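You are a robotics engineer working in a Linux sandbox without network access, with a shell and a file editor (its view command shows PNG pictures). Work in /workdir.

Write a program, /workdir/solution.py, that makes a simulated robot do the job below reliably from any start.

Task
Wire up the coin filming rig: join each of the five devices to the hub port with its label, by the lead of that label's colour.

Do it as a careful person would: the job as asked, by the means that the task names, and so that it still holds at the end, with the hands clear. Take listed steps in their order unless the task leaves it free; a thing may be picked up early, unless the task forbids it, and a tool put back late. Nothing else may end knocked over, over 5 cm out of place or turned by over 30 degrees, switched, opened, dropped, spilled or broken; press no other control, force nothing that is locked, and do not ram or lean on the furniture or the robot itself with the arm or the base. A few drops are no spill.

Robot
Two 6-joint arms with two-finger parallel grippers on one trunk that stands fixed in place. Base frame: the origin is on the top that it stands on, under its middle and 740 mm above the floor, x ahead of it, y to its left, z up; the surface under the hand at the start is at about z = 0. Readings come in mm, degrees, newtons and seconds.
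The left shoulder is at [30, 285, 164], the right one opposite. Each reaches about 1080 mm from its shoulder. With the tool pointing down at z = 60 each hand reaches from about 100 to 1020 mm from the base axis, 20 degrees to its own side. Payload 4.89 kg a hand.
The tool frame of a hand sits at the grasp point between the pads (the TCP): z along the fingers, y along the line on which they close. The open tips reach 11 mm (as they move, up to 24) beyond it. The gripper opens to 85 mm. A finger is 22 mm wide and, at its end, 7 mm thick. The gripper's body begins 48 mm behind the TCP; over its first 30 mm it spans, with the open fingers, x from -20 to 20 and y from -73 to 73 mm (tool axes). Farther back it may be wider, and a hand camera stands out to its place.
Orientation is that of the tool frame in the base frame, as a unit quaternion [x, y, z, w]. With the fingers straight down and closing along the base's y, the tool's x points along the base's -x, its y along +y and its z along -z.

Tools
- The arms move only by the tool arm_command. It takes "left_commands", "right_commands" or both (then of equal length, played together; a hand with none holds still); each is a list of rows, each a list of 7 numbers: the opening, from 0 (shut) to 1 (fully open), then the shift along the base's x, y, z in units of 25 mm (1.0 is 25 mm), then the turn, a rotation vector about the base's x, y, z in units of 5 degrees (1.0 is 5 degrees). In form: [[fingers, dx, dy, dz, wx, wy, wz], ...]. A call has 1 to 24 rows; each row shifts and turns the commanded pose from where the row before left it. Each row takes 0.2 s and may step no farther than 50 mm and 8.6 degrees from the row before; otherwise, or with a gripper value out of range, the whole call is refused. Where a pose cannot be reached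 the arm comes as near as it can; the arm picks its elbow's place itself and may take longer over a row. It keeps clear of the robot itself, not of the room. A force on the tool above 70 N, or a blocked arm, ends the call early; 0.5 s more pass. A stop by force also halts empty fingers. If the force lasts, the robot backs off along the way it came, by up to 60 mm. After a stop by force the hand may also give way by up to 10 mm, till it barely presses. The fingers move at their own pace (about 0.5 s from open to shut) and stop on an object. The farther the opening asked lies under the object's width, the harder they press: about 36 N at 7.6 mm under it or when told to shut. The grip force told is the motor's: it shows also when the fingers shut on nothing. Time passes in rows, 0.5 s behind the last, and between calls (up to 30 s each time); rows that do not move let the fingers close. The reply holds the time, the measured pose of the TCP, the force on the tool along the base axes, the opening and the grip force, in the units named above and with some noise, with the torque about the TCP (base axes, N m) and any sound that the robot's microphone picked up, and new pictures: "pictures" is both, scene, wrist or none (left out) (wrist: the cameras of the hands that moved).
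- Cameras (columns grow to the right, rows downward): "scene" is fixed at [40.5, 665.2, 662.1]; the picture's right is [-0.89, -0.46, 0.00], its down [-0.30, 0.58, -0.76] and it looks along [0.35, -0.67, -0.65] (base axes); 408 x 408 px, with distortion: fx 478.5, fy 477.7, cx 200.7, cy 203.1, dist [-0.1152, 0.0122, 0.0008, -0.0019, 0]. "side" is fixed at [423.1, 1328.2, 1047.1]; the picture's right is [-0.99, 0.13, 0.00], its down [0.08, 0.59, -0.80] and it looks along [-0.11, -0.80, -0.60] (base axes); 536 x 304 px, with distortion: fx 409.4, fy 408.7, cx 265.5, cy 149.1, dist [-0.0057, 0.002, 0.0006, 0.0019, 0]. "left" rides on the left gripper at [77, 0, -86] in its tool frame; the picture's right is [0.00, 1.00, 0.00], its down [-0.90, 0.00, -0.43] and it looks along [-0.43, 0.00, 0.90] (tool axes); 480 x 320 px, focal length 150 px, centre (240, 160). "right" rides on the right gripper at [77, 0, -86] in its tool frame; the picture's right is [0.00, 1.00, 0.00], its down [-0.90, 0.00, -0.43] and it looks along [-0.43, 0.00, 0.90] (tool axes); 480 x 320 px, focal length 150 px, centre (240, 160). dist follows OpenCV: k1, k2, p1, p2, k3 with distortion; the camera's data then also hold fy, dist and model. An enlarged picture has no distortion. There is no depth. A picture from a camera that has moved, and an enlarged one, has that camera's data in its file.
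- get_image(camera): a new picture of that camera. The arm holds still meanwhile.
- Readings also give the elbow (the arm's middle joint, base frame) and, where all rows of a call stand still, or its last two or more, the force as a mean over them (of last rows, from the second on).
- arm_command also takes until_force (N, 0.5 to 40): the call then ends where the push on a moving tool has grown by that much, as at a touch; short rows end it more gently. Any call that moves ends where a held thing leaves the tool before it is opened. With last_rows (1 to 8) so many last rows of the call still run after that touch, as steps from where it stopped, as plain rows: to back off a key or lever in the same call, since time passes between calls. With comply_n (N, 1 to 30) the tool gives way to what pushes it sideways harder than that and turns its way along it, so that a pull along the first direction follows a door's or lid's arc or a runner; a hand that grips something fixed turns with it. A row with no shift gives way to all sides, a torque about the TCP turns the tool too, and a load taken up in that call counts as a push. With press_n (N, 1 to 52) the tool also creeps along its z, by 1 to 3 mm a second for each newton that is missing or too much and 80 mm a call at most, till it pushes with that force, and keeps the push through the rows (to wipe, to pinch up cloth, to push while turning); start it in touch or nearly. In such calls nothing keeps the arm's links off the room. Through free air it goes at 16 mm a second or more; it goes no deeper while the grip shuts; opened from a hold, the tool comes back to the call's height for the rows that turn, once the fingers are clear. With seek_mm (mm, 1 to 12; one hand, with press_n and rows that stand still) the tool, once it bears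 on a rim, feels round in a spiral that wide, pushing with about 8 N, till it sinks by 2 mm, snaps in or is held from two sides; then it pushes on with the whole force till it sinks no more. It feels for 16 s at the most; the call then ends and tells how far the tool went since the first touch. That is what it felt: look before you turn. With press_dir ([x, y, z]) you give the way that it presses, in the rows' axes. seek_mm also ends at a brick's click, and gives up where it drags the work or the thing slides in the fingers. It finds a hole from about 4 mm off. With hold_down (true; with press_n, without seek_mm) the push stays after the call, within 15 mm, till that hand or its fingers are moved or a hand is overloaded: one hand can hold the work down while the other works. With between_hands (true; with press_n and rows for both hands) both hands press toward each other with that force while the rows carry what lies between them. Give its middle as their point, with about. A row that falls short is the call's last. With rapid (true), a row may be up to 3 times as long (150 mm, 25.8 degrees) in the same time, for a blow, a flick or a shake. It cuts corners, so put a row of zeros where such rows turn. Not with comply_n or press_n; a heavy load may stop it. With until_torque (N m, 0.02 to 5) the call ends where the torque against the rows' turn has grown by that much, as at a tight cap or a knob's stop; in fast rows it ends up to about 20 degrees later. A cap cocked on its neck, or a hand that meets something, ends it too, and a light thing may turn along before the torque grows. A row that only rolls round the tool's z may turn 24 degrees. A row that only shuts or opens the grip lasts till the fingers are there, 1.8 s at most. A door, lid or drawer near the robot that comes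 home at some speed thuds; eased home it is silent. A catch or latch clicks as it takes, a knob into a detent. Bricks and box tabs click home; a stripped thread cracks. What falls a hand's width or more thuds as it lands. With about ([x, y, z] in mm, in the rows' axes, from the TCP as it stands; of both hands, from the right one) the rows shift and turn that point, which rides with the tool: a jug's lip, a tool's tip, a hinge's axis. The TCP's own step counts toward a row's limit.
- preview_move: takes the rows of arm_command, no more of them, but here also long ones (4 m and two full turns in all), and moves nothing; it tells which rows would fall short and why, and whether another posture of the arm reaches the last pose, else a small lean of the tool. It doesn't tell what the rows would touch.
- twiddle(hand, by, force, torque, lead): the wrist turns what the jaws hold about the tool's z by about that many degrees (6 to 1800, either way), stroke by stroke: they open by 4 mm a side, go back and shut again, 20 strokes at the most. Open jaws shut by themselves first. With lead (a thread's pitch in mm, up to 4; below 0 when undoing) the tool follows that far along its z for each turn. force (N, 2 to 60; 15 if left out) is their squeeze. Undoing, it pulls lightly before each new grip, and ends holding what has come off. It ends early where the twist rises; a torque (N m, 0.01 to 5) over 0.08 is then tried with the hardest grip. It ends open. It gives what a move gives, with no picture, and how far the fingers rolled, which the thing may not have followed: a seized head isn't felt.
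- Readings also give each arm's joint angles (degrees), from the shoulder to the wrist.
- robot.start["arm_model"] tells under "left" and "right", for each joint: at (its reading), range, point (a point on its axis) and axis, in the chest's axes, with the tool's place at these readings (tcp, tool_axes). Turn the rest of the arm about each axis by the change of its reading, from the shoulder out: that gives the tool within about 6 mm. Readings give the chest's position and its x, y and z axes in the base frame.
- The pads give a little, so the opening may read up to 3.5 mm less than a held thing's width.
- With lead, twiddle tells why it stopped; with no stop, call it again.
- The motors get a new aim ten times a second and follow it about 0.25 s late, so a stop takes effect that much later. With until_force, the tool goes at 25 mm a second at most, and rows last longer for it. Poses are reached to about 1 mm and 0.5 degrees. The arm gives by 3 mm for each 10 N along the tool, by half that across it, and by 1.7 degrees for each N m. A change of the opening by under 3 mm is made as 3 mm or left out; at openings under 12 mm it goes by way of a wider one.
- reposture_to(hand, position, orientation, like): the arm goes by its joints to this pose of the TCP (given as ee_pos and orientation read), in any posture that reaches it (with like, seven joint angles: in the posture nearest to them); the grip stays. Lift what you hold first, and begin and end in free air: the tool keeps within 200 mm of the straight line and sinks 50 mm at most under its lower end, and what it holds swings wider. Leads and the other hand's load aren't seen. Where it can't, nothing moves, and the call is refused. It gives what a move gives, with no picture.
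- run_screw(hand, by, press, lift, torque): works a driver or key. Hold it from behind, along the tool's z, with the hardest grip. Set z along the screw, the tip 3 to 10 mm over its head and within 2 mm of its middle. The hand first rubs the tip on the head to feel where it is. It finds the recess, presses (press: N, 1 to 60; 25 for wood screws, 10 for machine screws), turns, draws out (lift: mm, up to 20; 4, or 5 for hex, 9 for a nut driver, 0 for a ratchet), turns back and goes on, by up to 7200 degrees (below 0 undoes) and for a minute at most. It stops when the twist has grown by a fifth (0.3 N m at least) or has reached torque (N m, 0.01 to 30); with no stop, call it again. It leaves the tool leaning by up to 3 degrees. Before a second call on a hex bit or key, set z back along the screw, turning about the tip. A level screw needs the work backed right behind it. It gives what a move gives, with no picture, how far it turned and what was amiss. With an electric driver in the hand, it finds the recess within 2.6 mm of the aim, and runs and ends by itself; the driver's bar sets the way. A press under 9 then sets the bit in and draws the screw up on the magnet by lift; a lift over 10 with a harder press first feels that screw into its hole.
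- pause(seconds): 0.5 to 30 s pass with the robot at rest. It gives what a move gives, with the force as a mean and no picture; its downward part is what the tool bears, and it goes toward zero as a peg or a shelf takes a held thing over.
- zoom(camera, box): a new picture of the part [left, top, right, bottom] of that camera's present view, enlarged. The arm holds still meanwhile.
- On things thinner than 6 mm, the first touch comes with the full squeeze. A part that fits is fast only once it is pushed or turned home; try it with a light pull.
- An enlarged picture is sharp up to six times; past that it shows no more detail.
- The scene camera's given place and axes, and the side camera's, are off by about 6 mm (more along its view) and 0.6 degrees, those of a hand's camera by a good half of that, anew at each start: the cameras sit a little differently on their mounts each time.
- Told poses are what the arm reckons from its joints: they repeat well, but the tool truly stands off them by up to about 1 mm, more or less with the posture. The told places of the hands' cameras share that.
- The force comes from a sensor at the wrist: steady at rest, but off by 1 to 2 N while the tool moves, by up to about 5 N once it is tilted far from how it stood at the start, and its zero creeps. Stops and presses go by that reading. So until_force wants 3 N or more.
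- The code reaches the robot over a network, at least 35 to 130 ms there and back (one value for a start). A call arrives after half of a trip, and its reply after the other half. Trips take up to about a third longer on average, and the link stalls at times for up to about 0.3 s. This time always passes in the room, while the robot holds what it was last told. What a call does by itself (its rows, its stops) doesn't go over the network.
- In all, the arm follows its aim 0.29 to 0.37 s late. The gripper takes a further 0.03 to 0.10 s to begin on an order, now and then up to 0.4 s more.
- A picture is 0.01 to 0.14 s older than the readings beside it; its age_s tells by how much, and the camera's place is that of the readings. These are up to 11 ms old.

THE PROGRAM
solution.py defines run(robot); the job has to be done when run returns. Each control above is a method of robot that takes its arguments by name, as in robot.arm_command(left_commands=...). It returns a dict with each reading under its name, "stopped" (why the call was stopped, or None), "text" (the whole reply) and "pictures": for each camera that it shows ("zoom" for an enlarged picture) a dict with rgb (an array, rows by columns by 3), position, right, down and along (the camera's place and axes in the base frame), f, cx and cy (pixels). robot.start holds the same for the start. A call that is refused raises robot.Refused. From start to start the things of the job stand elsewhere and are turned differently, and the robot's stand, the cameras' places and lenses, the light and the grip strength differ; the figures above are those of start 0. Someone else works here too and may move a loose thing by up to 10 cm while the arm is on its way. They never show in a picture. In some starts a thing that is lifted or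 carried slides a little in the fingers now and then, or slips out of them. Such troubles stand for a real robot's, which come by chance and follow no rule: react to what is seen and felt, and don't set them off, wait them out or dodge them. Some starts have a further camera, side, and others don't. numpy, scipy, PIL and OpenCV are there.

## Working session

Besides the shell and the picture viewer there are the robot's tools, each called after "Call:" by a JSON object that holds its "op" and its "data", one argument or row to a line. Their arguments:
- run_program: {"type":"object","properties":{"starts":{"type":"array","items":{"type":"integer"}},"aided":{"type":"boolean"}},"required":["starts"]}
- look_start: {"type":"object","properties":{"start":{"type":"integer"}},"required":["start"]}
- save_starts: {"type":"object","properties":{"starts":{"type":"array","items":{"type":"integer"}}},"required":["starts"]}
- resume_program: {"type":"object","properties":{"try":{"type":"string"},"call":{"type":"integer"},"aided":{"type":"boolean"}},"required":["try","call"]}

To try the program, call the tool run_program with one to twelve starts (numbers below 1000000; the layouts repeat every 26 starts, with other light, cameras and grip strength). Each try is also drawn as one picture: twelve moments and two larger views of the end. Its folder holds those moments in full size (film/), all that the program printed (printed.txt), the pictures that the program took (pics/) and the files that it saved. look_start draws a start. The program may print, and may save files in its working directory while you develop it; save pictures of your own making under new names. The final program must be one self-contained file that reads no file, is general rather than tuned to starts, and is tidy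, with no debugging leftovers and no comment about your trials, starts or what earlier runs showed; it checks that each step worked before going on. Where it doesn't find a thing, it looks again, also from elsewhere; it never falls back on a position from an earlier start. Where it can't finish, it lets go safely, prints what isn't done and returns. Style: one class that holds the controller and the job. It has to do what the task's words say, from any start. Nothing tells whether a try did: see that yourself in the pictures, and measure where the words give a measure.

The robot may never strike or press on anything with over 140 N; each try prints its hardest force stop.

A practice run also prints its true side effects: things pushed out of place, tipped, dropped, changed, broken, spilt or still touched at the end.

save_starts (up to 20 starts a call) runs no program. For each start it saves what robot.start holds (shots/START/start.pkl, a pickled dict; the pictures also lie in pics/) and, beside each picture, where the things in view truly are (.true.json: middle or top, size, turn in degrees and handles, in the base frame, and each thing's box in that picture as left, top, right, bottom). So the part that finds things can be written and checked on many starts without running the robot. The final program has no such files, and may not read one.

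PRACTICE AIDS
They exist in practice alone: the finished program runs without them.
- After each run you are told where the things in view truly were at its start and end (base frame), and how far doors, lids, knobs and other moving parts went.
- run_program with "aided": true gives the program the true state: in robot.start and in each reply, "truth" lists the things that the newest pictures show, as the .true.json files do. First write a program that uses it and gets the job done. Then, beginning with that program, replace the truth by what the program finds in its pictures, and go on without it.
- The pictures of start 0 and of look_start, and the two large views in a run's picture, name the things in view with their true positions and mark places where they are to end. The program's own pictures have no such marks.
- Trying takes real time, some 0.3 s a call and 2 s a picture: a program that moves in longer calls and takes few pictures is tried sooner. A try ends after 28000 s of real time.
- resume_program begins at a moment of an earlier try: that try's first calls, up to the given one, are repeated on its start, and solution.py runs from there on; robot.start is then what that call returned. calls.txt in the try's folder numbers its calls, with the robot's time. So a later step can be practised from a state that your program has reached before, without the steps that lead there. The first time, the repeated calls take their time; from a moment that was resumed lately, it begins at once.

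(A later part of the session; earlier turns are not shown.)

View /workdir/tmp/m1.png

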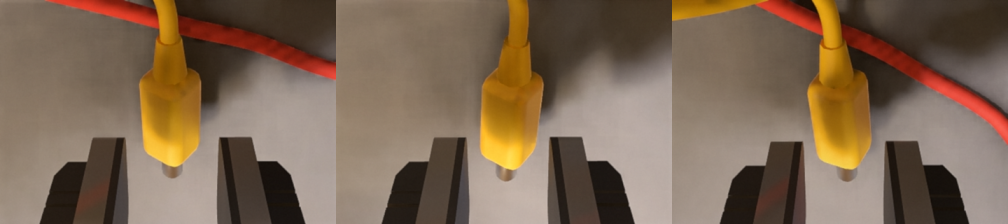

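```bash
cd /workdir; ls; cat mk.sh; wc -l src/*.py; cat src/a_head.py src/b_geom.py
```

```text
__pycache__
mk.sh
pics
runs
shots
solution.py
src
start0
tmp
cat src/[a-y]_*.py tmp/dev.py tmp/$1.py > solution.py; python3 -m py_compile solution.py
   77 src/a_head.py
  144 src/b_geom.py
  125 src/b_move.py
  332 src/c_vision.py
  173 src/d_survey.py
  203 src/e_plan.py
  289 src/f_work.py
 1343 total
"""Wire up the coin filming rig.

Each of the five leads goes from the hub port with its colour to the device with the same label.
Everything is found with the hand cameras. Lengths are in mm, angles in degrees, forces in N.

A pose is [x, y, z, yaw, roll, pitch]. A plug's pose is that of the middle of its housing, a
box's that of the middle of its front at port height; their x axis is the way a plug goes in.
A hand's pose is that of the point between its fingertips; with no roll and pitch the fingers
point straight down, and its camera rides behind it.
"""
from types import SimpleNamespace

import cv2
import numpy as np
from scipy import ndimage
from scipy.optimize import least_squares
from scipy.spatial.distance import cdist
from scipy.spatial.transform import Rotation

HANDS = ("left", "right")
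OTHER = {"left": "right", "right": "left"}
SIDE = {"left": 1, "right": -1}
DOWN = np.diag([-1.0, 1.0, -1.0])       # tool axes of a hand with no yaw, roll or pitch
FINGERTIP = 23.6                        # beyond the TCP, with the fingers nearly shut
BENCH = (480, 620)                      # how far ahead and to each side leads are looked for

# Plugs: housing width, rounding of its edges, length of the metal tip.
PLUGS = {"yellow": (12, 3.0, 10), "red": (12, 3.0, 14), "blue": (17, 1.3, 9),
         "white": (20, 1.3, 9), "green": (16, 1.3, 13)}
COLOURS = tuple(PLUGS)
HOUSING_LENGTH, HOUSING_HEIGHT = 26, 12
CORD, LEAD = 5, 480                     # thickness and length of a lead
PITCHES = (-25, -20, -15, -11, -8, -6, -4, -2, 0)      # of a hand that takes a plug to its port
FINGER_GAP = 3.5                        # between a housing and each open finger
HUES = {"yellow": 48, "red": 5, "blue": 213, "green": 122}
HUE_SPREAD = {"yellow": 17, "red": 17, "blue": 35, "green": 40}
LEAST_RELIEF = {"yellow": 0.14, "red": 0.2, "blue": 0.15, "white": 0.17, "green": 0.12}

# How far a plug's pose may be off a guess: along, across, up, yaw, roll, pitch.
LYING = np.array([5, 5, 0.3, 15, 1, 1])
LOOSE = np.array([5, 5, 2, 15, 8, 5])
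HELD = np.array([3, 0.3, 2, 0.7, 1, 4])
SEATED = np.array([5, 2, 0.1, 4, 1, 1])

# Boxes: name, half the width, usual distance along the row from the hub, and the block that holds
# what stands on it (from and to behind the front, half the width, from and to what height).
BOXES = {"yellow": ("ring light", 45, 360, (57, 84, 52, 60, 252)),
         "red": ("microphone", 40, 260, (48, 90, 20, 60, 193)),
         "blue": ("microscope", 43, 160, (22, 98, 20, 60, 211)),
         "hub": ("hub", 100, 0, (55, 95, 90, 60, 70)),
         "white": ("monitor", 65, -190, (62, 92, 74, 60, 182)),
         "green": ("video camera", 45, -330, (20, 98, 35, 178, 221))}
BOX_DEPTH, BOX_HEIGHT = 100, 60
PORT_HEIGHT, PORT_PITCH = 26, 38
PLATE, LABEL, LABEL_RISE = (30, 20.4), (34, 14), 20.4

# The room: walls, from the front of the row at the hub, and the camera mast between the arms.
BACK_WALL, SIDE_WALL = 310, -590
MAST_FOOT, MAST = ([-150, -45, 0], [55, 45, 110]), ([-250, -30, 0], [10, 30, 1000])
MARGIN, LEAST_ROOM = 18, 5              # what an arm keeps from everything: on its way, at work

# The arms: foot of the left one, height of the shoulder, lengths of the links, sideways offset of
# the wrist, and the limits of the joints from the foot out.
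FOOT, SHOULDER = np.array([60.0, 420.0, 0.0]), 164
UPPER_ARM, FOREARM, WRIST_LINK, HAND_LENGTH, WRIST_OFFSET = 425, 392, 100, 242, 134
JOINT_LIMITS = np.array([[-165, 165], [-90, 107], [12, 156], [-60, 265], [12, 165], [-172, 172]])
FOLD = 117.3                            # the elbow folds by this and a third of the next joint at most

# Balls that cover a hand, in the tool frame: x, y, z, radius. The first four are the fingers.
HAND_BALLS = np.array([
    [0, -13, 12, 11], [0, 13, 12, 11], [0, -17, -8, 13], [0, 17, -8, 13],
    [0, -34, -27, 12], [0, 34, -27, 12], [0, -44, -47, 12], [0, 44, -47, 12],
    [0, -52, -68, 14], [0, 52, -68, 14], [0, 0, -36, 19], [0, 0, -62, 30],
    [0, 0, -105, 41], [0, 0, -135, 39], [0, 0, -165, 39], [0, 0, -195, 42],
    [80, -14, -98, 24], [80, 14, -98, 24], [50, 0, -125, 25], [-44, 0, -93, 12], [-44, 0, -110, 12]])


class Wiring:
    """The controller of both arms and the job that they do."""

    def __init__(self, robot):
        self.robot = robot
        self.state = robot.start
        self.heard, self.in_doubt, self.idle = "", False, 0
        self.boxes, self.slots = {}, {}
        self.calibrated, self.filled, self.ajar, self.pressed = set(), set(), set(), set()
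        self.misses, self.random = [], np.random.default_rng(0)
        self.bench = np.array([365.0, 60.0])
        self.pose = {hand: self.measured(hand) for hand in HANDS}
        self.opening = {hand: 85.0 for hand in HANDS}
        self.mount_error = {hand: np.zeros(6) for hand in HANDS}
        self.mount_place, self.mount_axes = {}, {}
        for hand in HANDS:
            picture = robot.start["pictures"][hand]
            axes = np.array([picture["right"], picture["down"], picture["along"]], float)
            tool = Rotation.from_quat(self.state[hand + "_orientation"]).as_matrix()
            self.mount_place[hand] = axes @ np.subtract(picture["position"], self.state[hand + "_ee_pos"])
            self.mount_axes[hand] = axes @ tool

    # ------------------------------------------------------------------ poses

    @staticmethod
    def shift(x=0.0, y=0.0, z=0.0, yaw=0.0, roll=0.0, pitch=0.0):
        return np.array([x, y, z, yaw, roll, pitch], float)

    @staticmethod
    def axes(pose):
        angles = np.array(pose, float)[..., 3:]
        turns = Rotation.from_euler("ZXY", angles.reshape(-1, 3), degrees=True)
        return turns.as_matrix().reshape(*angles.shape, 3)

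    @staticmethod
    def as_pose(point, axes, yaw_near=0.0):
        turns = Rotation.from_matrix(axes.reshape(-1, 3, 3))
        angles = turns.as_euler("ZXY", degrees=True).reshape(axes.shape[:-1])
        angles[..., 0] += 360 * np.round((yaw_near - angles[..., 0]) / 360)
        return np.concatenate([point, angles], -1)

    def place(self, points, pose):
        """Points given in the frame of a pose, in the base frame."""
        return np.asarray(points, float) @ self.axes(pose).T + np.asarray(pose, float)[:3]

    def beside(self, pose, offset):
        """The pose that has this offset, itself a pose, in the frame of another."""
        pose, offset, axes = np.asarray(pose), np.asarray(offset), self.axes(pose)
        return self.as_pose(pose[..., :3] + (axes @ offset[..., :3, None])[..., 0],
                            axes @ self.axes(offset), pose[..., 3] + offset[..., 3])

    def offset(self, pose, other):
        """Another pose in the frame of this one."""
        axes = self.axes(pose)
        return self.as_pose(np.subtract(other[:3], pose[:3]) @ axes, axes.T @ self.axes(other))

    def tool(self, poses):
        """The TCP and the tool axes of hand poses."""
        axes = self.axes(poses) @ DOWN
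        return np.asarray(poses, float)[..., :3] - FINGERTIP * axes[..., 2], axes

    def measured(self, hand, yaw_near=0.0):
        axes = Rotation.from_quat(self.state[hand + "_orientation"]).as_matrix()
        return self.as_pose(self.state[hand + "_ee_pos"] + FINGERTIP * axes[:, 2], axes @ DOWN, yaw_near)

    # ------------------------------------------------------------------ keeping clear

    def arm(self, hand, poses):
        """For hand poses: balls that cover the arm, their radii, and its joint angles.

        The right arm is the mirror image of the left. The angles are NaN out of reach.
        """
        mirror = np.array([1, SIDE[hand], 1])
        tcp, axes = self.tool(np.atleast_2d(poses) * [*mirror, SIDE[hand], SIDE[hand], 1])
        up, shoulder = np.array([0.0, 0.0, 1.0]), FOOT + [0, 0, SHOULDER]
        wrist = tcp - HAND_LENGTH * axes[..., 2]
        with np.errstate(invalid="ignore", divide="ignore"):
            x, y, z = (wrist - shoulder).T
            radius = np.sqrt(x ** 2 + y ** 2 - WRIST_OFFSET ** 2)
            pan = np.arctan2(y, x) + np.arctan2(WRIST_OFFSET, radius)
            out = np.c_[np.cos(pan), np.sin(pan), 0 * pan]
            across = np.cross(up, out)
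            bend = np.arccos(-np.sum(axes[..., 2] * across, 1))
            link = np.cross(axes[..., 2], across) / np.sin(bend)[:, None]
            slope = np.arctan2(np.sum(link * out, 1), link[:, 2])
            radius, z = radius - WRIST_LINK * np.sin(slope), z - WRIST_LINK * np.cos(slope)
            elbow = np.arccos((radius ** 2 + z ** 2 - UPPER_ARM ** 2 - FOREARM ** 2)
                              / (2 * UPPER_ARM * FOREARM))
            lift = np.arctan2(radius, z) - np.arctan2(FOREARM * np.sin(elbow),
                                                      UPPER_ARM + FOREARM * np.cos(elbow))
        spin = np.arctan2(-np.sum(link * axes[..., 1], 1), -np.sum(link * axes[..., 0], 1))
        joints = np.degrees(np.c_[-pan, lift, elbow, lift + elbow + np.pi / 2 - slope, bend, spin])
        top = shoulder + UPPER_ARM * (np.sin(lift)[:, None] * out + np.cos(lift)[:, None] * up)
        knee = wrist - WRIST_LINK * link
        tubes = [(FOOT + 60 * up + 0 * out, shoulder + 0 * out, 2, 70),
                 (shoulder - 70 * across, shoulder - 145 * across, 2, 66),
                 (shoulder - 138 * across, top - 138 * across, 9, 56),
                 (top - 145 * across, top, 3, 66),
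                 (top - 7 * across, knee + 127 * across, 9, 46),
                 (knee + 145 * across, knee - 15 * across, 4, 47),
                 (knee, wrist + 15 * link, 3, 47),
                 (wrist, wrist - 15 * axes[..., 2], 2, 47)]
        balls = [tcp[:, None] + np.einsum("nij,kj->nki", axes, HAND_BALLS[:, :3])]
        balls += [np.linspace(a, b, count, axis=1) for a, b, count, _ in tubes]
        radii = np.concatenate([HAND_BALLS[:, 3]] + [[size] * count for _, _, count, size in tubes])
        return np.concatenate(balls, 1) * mirror, radii, joints

    def clearance(self, hand, poses, other, touching=None):
        """How far the arm keeps from everything at each pose, with the other hand at its own pose.

        Several poses of the other hand give a row for each. The fingers may touch the bench, and
        the box named by touching. Out of reach gives -100.
        """
        balls, radii, joints = self.arm(hand, poses)
        allowed = ((joints > JOINT_LIMITS[:, 0]) & (joints < JOINT_LIMITS[:, 1])).all(1)
        allowed &= joints[:, 2] < FOLD + joints[:, 3] / 3
        allowed &= np.abs(joints[:, 5] - joints[:, 0] - SIDE[hand] * np.atleast_2d(poses)[:, 3]) < 150
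        balls = balls[allowed]
        x, y, z = np.moveaxis(balls, 2, 0)
        hand_part, foot = slice(len(HAND_BALLS)), slice(len(HAND_BALLS), len(HAND_BALLS) + 2)
        lowest = z + 5
        lowest[:, :4] = lowest[:, foot] = 1000
        gaps = [lowest, self.bench[0] + BACK_WALL - x, y - self.bench[1] - SIDE_WALL]

        def block(local, low, high):
            return np.linalg.norm(local - np.clip(local, low, high), axis=2)

        for name, box in self.boxes.items():
            _, half, _, (front, back, top_half, bottom, top) = BOXES[name]
            local = (balls - [*box[:2], 0]) @ self.axes(box)
            low = block(local, [0, -half, 0], [BOX_DEPTH, half, BOX_HEIGHT])
            low[:, :4] += 30 * (name == touching)
            gaps += [low, block(local, [front, -top_half, bottom], [back, top_half, top])]
        gaps += [block(balls, *MAST_FOOT), block(balls, *MAST)]
        own = slice(foot.start, foot.start + 13)
        inner = np.linalg.norm(balls[:, hand_part, None] - balls[:, None, own], axis=3) - radii[own]
        gaps = np.min(gaps, 0)
        gaps[:, hand_part] = np.minimum(gaps[:, hand_part], inner.min(2))
        others, sizes, _ = self.arm(OTHER[hand], other)
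        rooms = np.full((len(others), len(allowed)), -100.0)
        for room, centres in zip(rooms, others):
            apart = (cdist(balls.reshape(-1, 3), centres) - sizes - 10).min(1)
            room[allowed] = (np.minimum(gaps, apart.reshape(gaps.shape)) - radii).min(1)
        return rooms if np.ndim(other) > 1 else rooms[0]
```

```bash
cd /workdir; cat src/b_move.py
```

```text
    def way(self, poses, step=25.0, turn=7.0):
        """Poses at even steps along the straight pieces between these."""
        way = [np.asarray(poses[0], float)]
        for a, b in zip(poses, poses[1:]):
            (tcp_a, tcp_b), (axes_a, axes_b) = self.tool([a, b])
            angle = max(np.degrees(Rotation.from_matrix(axes_b @ axes_a.T).magnitude()),
                        np.linalg.norm(np.subtract(b, a)[3:]))
            count = int(np.ceil(max(np.linalg.norm(tcp_b - tcp_a) / step, angle / turn, 1)))
            way += list(np.linspace(a, b, count + 1)[1:])
        return np.array(way)

    def route(self, hand, start, goal, other, ceiling=400, margin=MARGIN, rounds=1):
        """Waypoints from start to goal that keep the arm clear, or None."""
        ends = self.clearance(hand, [start, goal], other)
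        if ends[1] < 0:
            return None

        def is_clear(*poses):
            way = self.way(poses)
            wanted = np.minimum.reduce([
                np.full(len(way), margin),
                ends[0] - 2 + 0.1 * np.linalg.norm(way[:, :3] - start[:3], axis=1),
                ends[1] - 2 + 0.1 * np.linalg.norm(way[:, :3] - goal[:3], axis=1)])
            return (self.clearance(hand, way, other) >= wanted).all()

        if is_clear(start, goal):
            return [goal]
        # Two trees of clear ways grow through random stops, from the start and from the goal.
        random, trees = np.random.default_rng(0), ([[start]], [[goal]])
        for _ in range(rounds):
            stops = start + random.uniform(size=(200, 6)) * (goal - start)
            stops += random.uniform(size=(200, 1)) * random.normal(0, [100, 100, 0, 20, 0, 5], (200, 6))
            stops[:, 2] = random.uniform(60, ceiling, 200)
            stops = stops[self.clearance(hand, stops, other) > margin]
            for stop in stops[np.argsort(cdist(stops, [start, goal]).sum(1))]:
                ways = []
                for tree in trees:
                    nearest = sorted(tree[1:], key=lambda way: np.linalg.norm(way[-1] - stop))[:2]
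                    way = next((way for way in tree[:1] + nearest if is_clear(way[-1], stop)), None)
                    if way:
                        ways.append(way)
                        tree.append(way + [stop])
                if len(ways) == 2:
                    return ways[0][1:] + [stop] + ways[1][::-1]
        return None

    # ------------------------------------------------------------------ moving

    def play(self, ways, **options):
        """Send each hand along its poses, one to a row. Gives False if that ended early."""
        length = max(map(len, ways.values()))
        for first in range(0, length, 24):
            commands = {}
            for hand, way in ways.items():
                way = [self.pose[hand]] + [way[min(k, len(way) - 1)]
                                           for k in range(first, min(first + 24, length))]
                tcp, axes = self.tool(way)
                turns = Rotation.from_matrix(axes[1:] @ axes[:-1].transpose(0, 2, 1))
                commands[hand + "_commands"] = np.c_[
                    np.full(len(way) - 1, self.opening[hand] / 85), np.diff(tcp, axis=0) / 25,
                    turns.as_rotvec(degrees=True) / 5].tolist()
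                self.pose[hand] = np.array(way[-1], float)
            self.state = self.robot.arm_command(**commands, pictures="none", **options)
            self.heard += str(self.state.get("heard", ""))
            short = any("out of reach" in key for key in self.state)
            if self.state["stopped"] or short or "press_n" in options:
                for hand in ways:
                    self.pose[hand] = self.measured(hand, self.pose[hand][3])
                return False
        return True

    def eased(self, hand, points, step):
        """Rows through these waypoints that slow down at each."""
        rows, last = [], self.pose[hand]
        for point in points:
            if np.abs(point - last).max() > 0.01:
                way = self.way([last, point], step)
                rows += [*way[1:-1], 0.7 * point + 0.3 * way[-2], point]
            last = point
        return rows + [last]

    def move(self, hand, *points, step=40.0, **options):
        """Move a hand through free air, straight from waypoint to waypoint."""
        if not self.play({hand: self.eased(hand, points, step)}, **options):
            raise RuntimeError(f"the {hand} arm was stopped on its way ({self.state['stopped']})")

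    def travel(self, hand, goal, ceiling=400, **options):
        """Move a hand to a pose by a way that is clear."""
        if np.abs(goal - self.pose[hand]).max() < 0.1:
            return
        for margin, rounds in ((MARGIN, 1), (10, 1), (LEAST_ROOM, 4), (0, 8)):
            points = self.route(hand, self.pose[hand], goal, self.pose[OTHER[hand]], ceiling, margin, rounds)
            if points is not None:
                return self.move(hand, *points, **options)
        raise RuntimeError(f"the {hand} arm has no clear way")

    def settle(self, hand, goal):
        """Move a hand to a pose nearby and take out what it then still stands off."""
        self.move(hand, goal, step=15.0)
        error = goal - self.measured(hand, goal[3])
        if np.abs(error[:3]).max() > 0.25:
            self.move(hand, self.pose[hand] + np.clip(error, -2, 2))

    def grip(self, hand, opening):
        """Set the fingers and give the opening that they reach."""
        self.opening[hand] = opening
        self.play({hand: [self.pose[hand]] * 3})
        return self.state[hand + "_opening"]

    def move_both(self, goals):
        """Move both hands straight, each within its own half of the bench."""
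        if not self.play({hand: self.eased(hand, goals[hand], 40.0) for hand in goals}):
            raise RuntimeError(f"an arm was stopped on its way ({self.state['stopped']})")

    @staticmethod
    def home(hand, pitch=0.0):
        """The pose from which a hand looks over its half of the bench."""
        return np.array([270 - 1.5 * pitch, 286 * SIDE[hand], 246, 0, 0, pitch])

    @staticmethod
    def parking(hand):
        """Poses in which a hand is out of the other one's way."""
        return [np.array([x, y * SIDE[hand], z, 0, 0, 0], float)
                for x, y, z in ((270, 286, 246), (380, 340, 340), (560, 300, 400), (330, 640, 330))]
```

```bash
cd /workdir; cat src/c_vision.py
```

```text
    # ------------------------------------------------------------------ pictures

    def zoom(self, hand, middle, width):
        """An enlarged picture of a hand camera; middle and width are in pixels of the whole view."""
        whole = self.robot.start["pictures"][hand]["rgb"].shape[1::-1]
        size = np.array([3, 2]) * int(np.clip(width, whole[0] / 6 + 1, whole[0]) / 3)
        corner = np.clip(np.asarray(middle) - size / 2, 0, whole - size).astype(int)
        reply = self.robot.zoom(camera=hand, box=[*corner.tolist(), *(corner + size).tolist()])
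        return self.view(hand, reply["pictures"]["zoom"], self.state[hand + "_ee_pos"])

    def look(self, hand, point, span):
        """An enlarged picture that is about span mm wide at this point."""
        whole = dict(self.robot.start["pictures"][hand])
        tool = Rotation.from_quat(self.state[hand + "_orientation"]).as_matrix()
        whole["right"], whole["down"], whole["along"] = self.mount_axes[hand] @ tool.T
        view = self.view(hand, whole, self.state[hand + "_ee_pos"])
        point = np.asarray(point, float)[:3]
        return self.zoom(hand, self.project(view, point), span / self.pixel_size(view, point))

    def view(self, hand, picture, tcp):
        """A picture of a hand camera together with where that camera truly was."""
        view = SimpleNamespace(
            hand=hand, tcp=np.array(tcp, float), rgb=picture["rgb"].astype(np.float32),
            told=np.array([picture["right"], picture["down"], picture["along"]], float),
            f=picture["f"], centre=np.array([picture["cx"], picture["cy"]], float))
        return self.mounted(view, self.mount_error[hand])

    def mounted(self, view, error):
        """Place a view's camera, given the shift and turn of the camera on its mount."""
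        view.eye = view.tcp + (self.mount_place[view.hand] + error[:3]) @ view.told
        view.axes = Rotation.from_rotvec(error[3:], degrees=True).as_matrix() @ view.told
        return view

    @staticmethod
    def project(view, points):
        ahead = (points - view.eye) @ view.axes.T
        return view.centre + view.f * ahead[..., :2] / np.maximum(ahead[..., 2:], 1.0)

    @staticmethod
    def pixel_size(view, points):
        """Millimetres per pixel at these points."""
        return (points - view.eye) @ view.axes[2] / view.f

    @staticmethod
    def sample(image, pixels):
        """Interpolated values of a one-channel image; NaN outside it."""
        return ndimage.map_coordinates(image, [pixels[..., 1] - 0.5, pixels[..., 0] - 0.5],
                                       order=1, cval=np.nan)

    def colour_at(self, view, points):
        pixels = self.project(view, points)
        return np.stack([self.sample(view.rgb[..., k], pixels) for k in range(3)], -1)

    def edges(self, image, pixels, normals, reach):
        """The steepest fall of the image along each normal: its pixel and how far it falls."""
        steps = np.arange(-reach - 1.5, reach + 1.6, 0.5)
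        profile = self.sample(image, pixels[:, None] + steps[:, None] * normals[:, None])
        fall = ndimage.gaussian_filter1d(profile[:, :-2] - profile[:, 2:], 1.2, axis=1)
        fall = np.where(np.isnan(fall).any(1, keepdims=True), 0.0, fall)
        steps = steps[1:-1]
        peak = 1 + np.argmax((fall * np.exp(-0.5 * (steps / (reach + 1)) ** 2))[:, 1:-1], 1)
        before, top, after = (fall[np.arange(len(peak)), peak + k] for k in (-1, 0, 1))
        between = 0.5 * (before - after) / np.minimum(before - 2 * top + after, -1e-9)
        offset = steps[peak] + 0.5 * np.clip(between, -1, 1)
        return pixels + offset[:, None] * normals, top

    # ------------------------------------------------------------------ finding ports

    @staticmethod
    def port_outline(offsets):
        """Points on the rims of the plates and labels of a box, and their outward normals."""
        points, normals = [], []
        for offset in offsets:
            for (width, height), rise in ((PLATE, 0), (LABEL, LABEL_RISE)):
                for sign in (-1, 1):
                    for t in np.linspace(3 - width / 2, width / 2 - 3, 10):
                        points.append([0, offset + t, rise + sign * height / 2])
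                        normals.append([0, 0, sign])
                    for t in np.linspace(3 - height / 2, height / 2 - 3, 6):
                        points.append([0, offset + sign * width / 2, rise + t])
                        normals.append([0, sign, 0])
        return np.array(points, float), np.array(normals, float)

    def fit_ports(self, view, pose, offsets):
        """Fit a box's pose to the rims of its plates and labels.

        Gives the pose, the share of the rims that was seen, and the edges it rests on.
        """
        image = np.log(view.rgb.max(2) + 25)
        rim, outward = self.port_outline(offsets)
        pose, height_doubt = np.array(pose, float), 0.02 if view.hand in self.calibrated else 8
        for reach in (2.5, 1.5, 1.0, 0.7):
            pixels = self.project(view, self.place(rim, pose))
            along = self.project(view, self.place(rim + np.cross(outward, [1, 0, 0]), pose))
            normals = (along - pixels)[:, ::-1] * [1, -1]
            out = self.project(view, self.place(rim + outward, pose)) - pixels
            normals *= (np.sign(np.sum(normals * out, 1)) /
                        np.maximum(np.linalg.norm(normals, axis=1), 1e-9))[:, None]
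            scale = max(self.pixel_size(view, pose[:3]), 0.1)
            found, fall = self.edges(image, pixels, normals, max(reach / scale, 1.5))
            seen = fall > 0.05
            if seen.sum() < 20:
                return pose, 0.0, None
            edges = (rim[seen], found[seen], normals[seen])

            def misfit(free):
                return np.r_[self.rim_misfit(view, [*free, 0, 0], *edges),
                             (free[2] - PORT_HEIGHT) / height_doubt]

            fit = least_squares(misfit, pose[:4], loss="soft_l1", f_scale=0.4)
            pose[:4] = fit.x
        close = np.abs(fit.fun[:-1]) < max(0.9, 0.45 / scale)
        return pose, close.sum() / len(rim), tuple(part[close] for part in edges)

    def rim_misfit(self, view, pose, rim, found, normals):
        return np.sum((self.project(view, self.place(rim, pose)) - found) * normals, 1)

    def label_colour(self, view, port):
        """The colour of a port's label, judged against the grey plate under it."""
        spots = np.array([[0, t, z] for t in np.linspace(-12, 12, 9) for z in (-5, -4, 4, 5)])
        label = self.colour_at(view, self.place(spots + [0, 0, LABEL_RISE], port))
        plate = self.colour_at(view, self.place(spots * [1, 1, 1.6], port))
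        tint = np.median(np.nan_to_num(label), 0) / (np.median(np.nan_to_num(plate), 0) + 1)
        return self.colour_name(tint)

    @staticmethod
    def colour_name(rgb):
        hue, saturation, _ = cv2.cvtColor(np.float32(rgb)[None, None], cv2.COLOR_RGB2HSV)[0, 0]
        if saturation < 0.28:
            return "white"
        return min(HUES, key=lambda colour: abs((hue - HUES[colour] + 180) % 360 - 180))

    def spot_ports(self, view):
        """All ports in a view, as (quality, colour, pose): a light plate under a label, on black."""
        image = cv2.GaussianBlur(np.log(view.rgb.max(2) + 25), (0, 0), 0.8)
        spots = np.mgrid[220:520:1.5, -640:640:2.5, PORT_HEIGHT:PORT_HEIGHT + 1].reshape(3, -1).T
        spots = spots[np.isfinite(self.sample(image, self.project(view, spots)))]
        level = [self.sample(image, self.project(view, spots + [0, 0, z]))
                 for z in (-7, 7, -15, 30.5)]
        spots = spots[np.minimum(level[0], level[1]) - np.maximum(level[2], level[3]) > 0.2]
        rim, outward = self.port_outline([0])
        probes = np.vstack([rim[::2] - 1.8 * outward[::2], rim[::2] + 1.8 * outward[::2]])
        yaws = np.arange(-48, 49, 8)
        scores = np.zeros((len(yaws), len(spots)))
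        for score, yaw in zip(scores, yaws):
            values = self.sample(image, self.project(
                view, spots[:, None] + self.place(probes, [0, 0, 0, yaw, 0, 0])))
            step = np.nan_to_num(np.subtract(*np.split(values, 2, axis=1)))
            score[:] = np.clip(step, -0.3, 0.3).mean(1)
        ports = []
        while len(spots) and scores.max() > 0.13:
            turn, best = np.unravel_index(scores.argmax(), scores.shape)
            pose, quality, _ = self.fit_ports(view, [*spots[best], yaws[turn], 0, 0], [0])
            if quality > 0.7:
                ports.append((quality, self.label_colour(view, pose), pose))
            scores[:, np.linalg.norm(spots - spots[best], axis=1) < 22] = 0
        return ports

    # ------------------------------------------------------------------ finding plugs

    @staticmethod
    def likeness(rgb, colour):
        """An image that is high where a picture shows this colour."""
        red, green, blue = np.moveaxis(rgb, 2, 0)
        if colour == "white":
            return 0.7 * np.log(rgb.min(2) + 25)
        excess = {"red": red - green, "yellow": np.minimum(red, green) - blue,
                  "blue": blue - red, "green": green - np.maximum(red, blue)}[colour]
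        return excess / (rgb.max(2) + 25)

    def outline(self, view, colour, pose):
        """Points along the outline of a plug's housing, in the plug's frame, and their normals.

        The points lie on the box that is left of the housing without its rounding.
        """
        width, rounding, _ = PLUGS[colour]
        half = np.array([HOUSING_LENGTH, width, HOUSING_HEIGHT]) / 2 - rounding
        corners = half * (np.indices((2, 2, 2)).reshape(3, -1).T * 2 - 1)
        pixels = self.project(view, self.place(corners, pose))
        hull = cv2.convexHull(pixels.astype(np.float32), returnPoints=False)[:, 0]
        points, normals = [], []
        for a, b in zip(hull, np.roll(hull, -1)):
            along = pixels[b] - pixels[a]
            length = np.linalg.norm(along) + 1e-9
            count = int(length * self.pixel_size(view, pose[:3]) / 1.2) + 1
            for share in (np.arange(count) + 0.5) / count:
                points.append(corners[a] + share * (corners[b] - corners[a]))
                normals.append([along[1] / length, -along[0] / length])
        points, normals = np.array(points), np.array(normals)
        sleeve = self.place(np.linspace([-13, 0, 0], [-30, 0, 0], 12), pose)
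        rims = self.rim_pixels(view, colour, pose, points, normals)
        apart = np.linalg.norm(rims[:, None] - self.project(view, sleeve), axis=2).min(1)
        free = apart * self.pixel_size(view, pose[:3]) > 4.2
        return points[free], normals[free]

    def rim_pixels(self, view, colour, pose, points, normals):
        points = self.place(points, pose)
        rounding = PLUGS[colour][1] / self.pixel_size(view, points)
        return self.project(view, points) + rounding[:, None] * normals

    def fit_plug(self, views, colour, pose, doubt, reaches=(3.0, 2.0, 1.2, 0.8)):
        """Fit a plug's pose to its outline. Gives the pose and the share of the outline seen.

        doubt tells how far the pose may be off: along, across and over the plug, then in yaw,
        roll and pitch.
        """
        images = [np.maximum(self.likeness(view.rgb, colour), 0) for view in views]
        guess, change = np.array(pose, float), np.zeros(6)

        def changed(change):
            return np.r_[self.place(change[:3] * doubt[:3], guess),
                         guess[3:] + change[3:] * doubt[3:]]

        for reach in reaches:
            pose, edges, total = changed(change), [], 0
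            for view, image in zip(views, images):
                points, normals = self.outline(view, colour, pose)
                scale = max(self.pixel_size(view, pose[:3]), 0.1)
                found, fall = self.edges(image, self.rim_pixels(view, colour, pose, points, normals),
                                         normals, max(reach / scale, 1.5))
                seen = fall > 0.02
                edges.append((view, points[seen], normals[seen], found[seen], 0.12 + 0.4 * scale))
                total += len(points)

            def misfit(change):
                pose = changed(change)
                return np.concatenate([
                    np.sum((self.rim_pixels(view, colour, pose, points, normals) - found) * normals, 1)
                    * self.pixel_size(view, guess[:3]) / noise
                    for view, points, normals, found, noise in edges])

            change = least_squares(lambda free: np.r_[np.arcsinh(misfit(free) / reach), free / reach * 2],
                                   change, xtol=1e-3).x
        return changed(change), np.sum(np.abs(misfit(change)) < 2.5) / max(total, 1)

    def chart(self, views):
        """Where views from one place show each lead on the bench: maps with a cell per mm."""
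        cells = np.moveaxis(np.mgrid[0:BENCH[0], -BENCH[1]:BENCH[1], 6:7][..., 0], 0, -1)
        chart = SimpleNamespace(views=views, seen=np.zeros(cells.shape[:2], bool),
                                masks={colour: np.zeros(cells.shape[:2], bool) for colour in COLOURS})
        bare = cells[..., 0] < self.bench[0] + 15
        for name, box in self.boxes.items():
            local = (cells - box[:3]) @ self.axes(box)
            bare &= (local[..., 0] < -1) | (np.abs(local[..., 1]) > BOXES[name][1] + 12)
        for view in views:
            pixels = np.float32(self.project(view, cells) - 0.5)
            seen = (pixels > 0).all(2) & (pixels < 2 * self.middle(view) - 1).all(2)
            if not seen.any():
                continue
            part = ndimage.find_objects(seen.astype(int))[0]
            seen = seen[part] & bare[part]
            chart.seen[part] |= seen
            flat = cv2.remap(view.rgb, pixels[part], None, cv2.INTER_LINEAR,
                             borderMode=cv2.BORDER_REFLECT)
            flat = cv2.GaussianBlur(flat, (0, 0), 0.7)
            hue, saturation, _ = cv2.split(cv2.cvtColor(flat, cv2.COLOR_RGB2HSV))
            for colour in COLOURS:
                level = self.likeness(flat, colour)
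                level -= level.min()
                relief = level - cv2.medianBlur(np.uint8(np.minimum(level * 150, 255)), 71) / 150
                if colour == "white":
                    relief *= saturation < 0.33
                else:
                    relief *= np.abs((hue - HUES[colour] + 180) % 360 - 180) < HUE_SPREAD[colour]
                least = np.maximum(LEAST_RELIEF[colour], 0.45 * cv2.dilate(relief, np.ones((7, 7))))
                chart.masks[colour][part] |= seen & (relief > least)
        return chart

    @staticmethod
    def widened(chart, charts):
        """A chart with what it doesn't show filled in from others."""
        masks, seen = chart.masks, chart.seen
        for other in charts:
            masks = {colour: mask | (other.masks[colour] & ~seen) for colour, mask in masks.items()}
            seen = seen | other.seen
        return SimpleNamespace(views=chart.views, masks=masks, seen=seen)

    @staticmethod
    def middle(view):
        return np.array(view.rgb.shape[1::-1]) / 2

    @staticmethod
    def lookup(mask, points):
        """The values of a chart's map under these points; 0 off the chart."""
        cells = np.moveaxis(points[..., :2] + [0, BENCH[1]], -1, 0)
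        return ndimage.map_coordinates(np.asarray(mask, np.float32), cells, order=1)

    def spot_plugs(self, chart, colour):
        """All plugs of a colour that lie on a chart, as (quality, pose)."""
        width, mask = PLUGS[colour][0], chart.masks[colour]
        depth = ndimage.distance_transform_edt(ndimage.binary_closing(mask, iterations=2))
        cores = np.argwhere((depth > 4) & (depth > cv2.dilate(depth, np.ones((5, 5))) - 1))
        spots = np.c_[cores - [0, BENCH[1]], np.full(len(cores), 6.0)][::2]
        yaws = np.arange(-180, 180, 8)
        turns = self.axes([[0, 0, 0, yaw, 0, 0] for yaw in yaws])

        def share(image, alongs, acrosses):
            offsets = np.array([[s, t, 0] for s in alongs for t in acrosses], float)
            points = spots[:, None, None] + np.einsum("tij,nj->tni", turns, offsets)
            return self.lookup(image, points).mean(2)

        housing = share(mask, range(-11, 12, 2), np.linspace(1.5 - width / 2, width / 2 - 1.5, 4))
        flanks = share(mask, range(-12, 13, 4), (-width / 2 - 6, width / 2 + 6))
        neck = share(mask, (-21, -25), (-7, 7)) + share(mask, (21, 25), (-7, 7))
        tail, nose = share(mask, range(-28, -16, 2), (0,)), share(mask, range(20, 32, 2), (0,))
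        scores = (housing - flanks - 0.3 * neck + 0.4 * (tail - nose)) * (housing > 0.7) * (tail > 0.3)
        plugs = []
        while len(spots) and scores.max() > 0.75:
            best, turn = np.unravel_index(scores.argmax(), scores.shape)
            view = min(chart.views, key=lambda view: np.max(
                np.abs(self.project(view, spots[best]) / self.middle(view) - 1)))
            pose, quality = self.fit_plug([view], colour, [*spots[best], yaws[turn], 0, 0], LYING)
            if quality > 0.45:
                plugs.append((quality + scores.max(), pose))
            apart = np.abs((spots - spots[best]) @ turns[turn])
            scores[(apart[:, 0] < 26) & (apart[:, 1] < width)] = 0
        return plugs

    def trace(self, chart, colour, plug):
        """Poses every 5 mm along the lead behind a plug, as far as a chart shows it, over small gaps."""
        ridge = cv2.GaussianBlur(np.float32(chart.masks[colour]), (0, 0), 1.5)
        behind = np.outer(np.arange(-2, -50, -2), [1, 0, 0])
        poses = [self.beside(self.shift(*plug[:2], 6, plug[3]), self.shift(-20))]
        while len(poses) < 110:
            turns = [poses[-1] + self.shift(yaw=yaw) for yaw in (0, -4, 4, -9, 9, -15, 15, -22, 22)]
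            near, far = np.split(self.lookup(ridge, np.array([self.place(behind, turn) for turn in turns])), 2, 1)
            shares = near.mean(1) if near.mean(1).max() > 0.25 else 0.7 * far.mean(1)
            if shares.max() < 0.25:
                break
            poses.append(self.beside(turns[shares.argmax()], self.shift(-5)))
        return poses
```

```bash
cd /workdir; cat src/d_survey.py
```

```text
    # ------------------------------------------------------------------ taking stock

    def name_ports(self, ports):
        """The poses of the boxes that these ports belong to."""
        def hub_from(colour, pose):
            return self.beside(pose, np.array([0, -self.slots[colour], 0, 0, 0, 0]))

        def neighbours(pose):
            return any(abs(np.linalg.norm(other[:2] - pose[:2]) - PORT_PITCH) < 4 for *_, other in ports)

        on_hub = [(colour, pose) for _, colour, pose in ports if neighbours(pose)]
        if not self.slots and {colour for colour, _ in on_hub} == set(COLOURS):
            order = sorted(COLOURS, key=lambda c: np.median([p[1] for k, p in on_hub if k == c]))
            self.slots = {colour: PORT_PITCH * (k - 2) for k, colour in enumerate(order)}
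        boxes = {}
        if self.slots and on_hub:
            boxes["hub"] = np.median([hub_from(*port) for port in on_hub], 0)
        hub = boxes.get("hub", self.boxes.get("hub"))
        for _, colour, pose in sorted(ports, key=lambda port: port[0]):
            if hub is not None and not neighbours(pose) and np.linalg.norm(pose[:2] - hub[:2]) > 110:
                boxes[colour] = pose
        return boxes

    def find_boxes(self):
        """Find the hub and the devices, from farther places where one is missing."""
        ports = []
        for shift, pitch in ((0, -15), (-50, -8), (50, -8), (-110, -20)):
            self.move_both({hand: [self.home(hand, pitch) + [0, shift * SIDE[hand], 0, 0, 0, 0]]
                            for hand in HANDS})
            for hand in HANDS:
                for y in (-170, 30, 230):
                    view = self.look(hand, [390, self.pose[hand][1] - y * SIDE[hand], 36], 330)
                    ports += self.spot_ports(view)
            self.boxes.update(self.name_ports(ports))
            if len(self.boxes) == len(BOXES):
                break
        if "hub" not in self.boxes:
            raise RuntimeError("the hub is not to be seen")
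        self.bench = np.array([
            max(self.place([[BOX_DEPTH, y * BOXES[name][1], 0] for y in (-1, 1)], box)[:, 0].max()
                for name, box in self.boxes.items()) - BOX_DEPTH,
            np.median([box[1] - BOXES[name][2] for name, box in self.boxes.items()])])

    def calibrate(self, hand, rise):
        """Work out how a camera sits on its hand by looking at the hub from several sides."""
        offsets, sightings = list(self.slots.values()), []
        for stand in ([-90, 60, 100, -65, 0, -15], [-120, 0, 150, 0, 0, -15],
                      [-75, 0, 65, 0, 0, -35], [-90, -60, 100, 65, 0, -15])[::SIDE[hand]]:
            goal = self.beside(self.boxes["hub"], stand + self.shift(z=rise))
            if self.clearance(hand, goal, self.pose[OTHER[hand]])[0] < 5:
                continue
            self.travel(hand, goal)
            view = self.look(hand, self.boxes["hub"][:3] + [0, 0, 10], 215)
            hub = self.name_ports(self.spot_ports(view)).get("hub")
            if hub is not None:
                hub, quality, edges = self.fit_ports(view, hub, offsets)
                if quality > 0.45:
                    sightings.append((view, edges))
                    self.boxes["hub"] = hub
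        if len(sightings) < 3:
            return False

        def misfit(free):
            hub = [*free[6:8], PORT_HEIGHT, free[8], 0, 0]
            return np.concatenate([self.rim_misfit(self.mounted(view, free[:6]), hub, *edges)
                                   for view, edges in sightings] + [free[:6] / [4, 4, 6, .1, .1, .1]])

        fit = least_squares(misfit, np.r_[np.zeros(6), self.boxes["hub"][[0, 1, 3]]], loss="soft_l1")
        if np.std(fit.fun) > 0.8:
            return False
        self.mount_error[hand] = fit.x[:6]
        self.calibrated.add(hand)
        self.boxes["hub"] = np.array([*fit.x[6:8], PORT_HEIGHT, fit.x[8], 0, 0])
        return True

    def look_round(self, hand):
        """A chart of the bench as a hand sees it from where it is."""
        return self.chart([self.zoom(hand, (column, row), 180)
                           for column in (160, 320) for row in (60, 140)])

    def port(self, colour, name):
        box = self.shift(*self.boxes[name][:2], PORT_HEIGHT, self.boxes[name][3])
        return self.beside(box, self.shift(y=self.slots[colour] if name == "hub" else 0))

    def seat(self, colour, name):
        """The pose of a plug that is home in a port."""
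        return self.beside(self.port(colour, name), self.shift(-HOUSING_LENGTH / 2))

    def free_ports(self, colour):
        """The boxes whose port of this colour is still empty, from right to left."""
        names = [name for name in (colour, "hub") if name in self.boxes and (colour, name) not in self.filled]
        return sorted(names, key=lambda name: self.boxes[name][1])

    def go_home(self):
        for hand in sorted(HANDS, key=lambda hand: self.pose[hand][2]):
            self.travel(hand, self.home(hand))

    def look_from_elsewhere(self, hand):
        """A chart of the bench from a place picked at random."""
        places = self.home(hand) + self.random.normal(0, [50, 140, 0, 20, 0, 5], (30, 6))
        self.travel(hand, self.roomiest(hand, places))
        chart = self.look_round(hand)
        self.travel(hand, self.home(hand))
        return chart

    def seats_seen(self, chart, colour):
        """Where on a chart the plugs of a colour show that are in their ports."""
        eye = chart.views[0].eye
        seats = [self.seat(*port) for port in self.filled if port[0] == colour]
        return [np.r_[eye + (seat[:3] - eye) * (eye[2] - 6) / (eye[2] - seat[2]), seat[3:]] for seat in seats]

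    @staticmethod
    def unlikeness(pose, other):
        """How far apart two poses are, with a half turn counting as 90 mm."""
        return np.linalg.norm(pose[:2] - other[:2]) + abs((pose[3] - other[3] + 180) % 360 - 180) / 2

    def loose_plugs(self, charts):
        """The plugs that these charts show lying on the bench."""
        found = [SimpleNamespace(colour=colour, pose=pose, quality=quality, chart=self.widened(chart, charts))
                 for chart in charts for colour in filter(self.free_ports, COLOURS)
                 for quality, pose in self.spot_plugs(chart, colour)
                 if all(self.unlikeness(pose, seat) > 26 for seat in self.seats_seen(chart, colour))
                 and self.misses_near(colour, pose) < 3]
        plugs = []
        for plug in sorted(found, key=lambda plug: np.linalg.norm(
                plug.pose[:3] - plug.chart.views[0].eye) / 500 - plug.quality):
            alike = [other for other in plugs if other.colour == plug.colour]
            if all(np.linalg.norm(plug.pose[:3] - other.pose[:3]) > 14 for other in alike):
                plugs.append(plug)
        return plugs

    def loose_ends(self, charts):
        """Where the leads that are still to be plugged in pass out of sight, as plugs of no quality."""
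        ends = []
        for colour in filter(self.free_ports, COLOURS):
            chart = self.widened(max(charts, key=lambda chart: chart.masks[colour].sum()), charts)
            cells = np.argwhere(chart.masks[colour]) - [0, BENCH[1]]
            if len(cells) == 0:
                continue
            lead = max((self.trace(chart, colour, self.shift(*cell, 6, self.random.uniform(0, 360)))
                        for cell in self.random.choice(cells, 200)), key=len)
            poses = []
            for _ in range(2):
                poses.append(lead[-1] + self.shift(yaw=180))
                lead = self.trace(chart, colour, poses[-1])
            for seat in self.seats_seen(chart, colour):
                poses = [max(poses, key=lambda pose: self.unlikeness(pose, seat))]
            ends += [SimpleNamespace(colour=colour, pose=pose, quality=0, chart=chart) for pose in poses]
        return ends

    def inspect(self):
        """Look which ports hold a plug, and which of these plugs are not home."""
        self.find_boxes()
        top = np.mgrid[-11:4:2, -3:4:2, 6:7].reshape(3, -1).T
        for name, box in self.boxes.items():
            slots = self.slots if name == "hub" else {name: 0}
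            view = self.look(HANDS[int(box[1] < 0)], box, 215)
            pose, quality, _ = self.fit_ports(view, box, slots.values())
            if quality > 0.6:
                self.boxes[name] = pose
            for colour in slots:
                port, seat, likeness = (colour, name), self.seat(colour, name), self.likeness(view.rgb, colour)
                relief = self.sample(likeness, self.project(view, self.place(top, seat))) - np.median(likeness)
                out = -self.offset(seat, self.fit_plug([view], colour, seat, SEATED)[0])[0]
                self.note("inspect", *port, quality, np.mean(relief > LEAST_RELIEF[colour]), out)
                if np.mean(relief > LEAST_RELIEF[colour]) < (0.35 if port in self.filled else 0.8):
                    self.filled.discard(port)
                    self.ajar.discard(port)
                elif port not in self.filled or (out > 1.8 and port not in self.pressed):
                    self.filled.add(port)
                    self.ajar.add(port)
        self.heard, self.in_doubt = "", False
```

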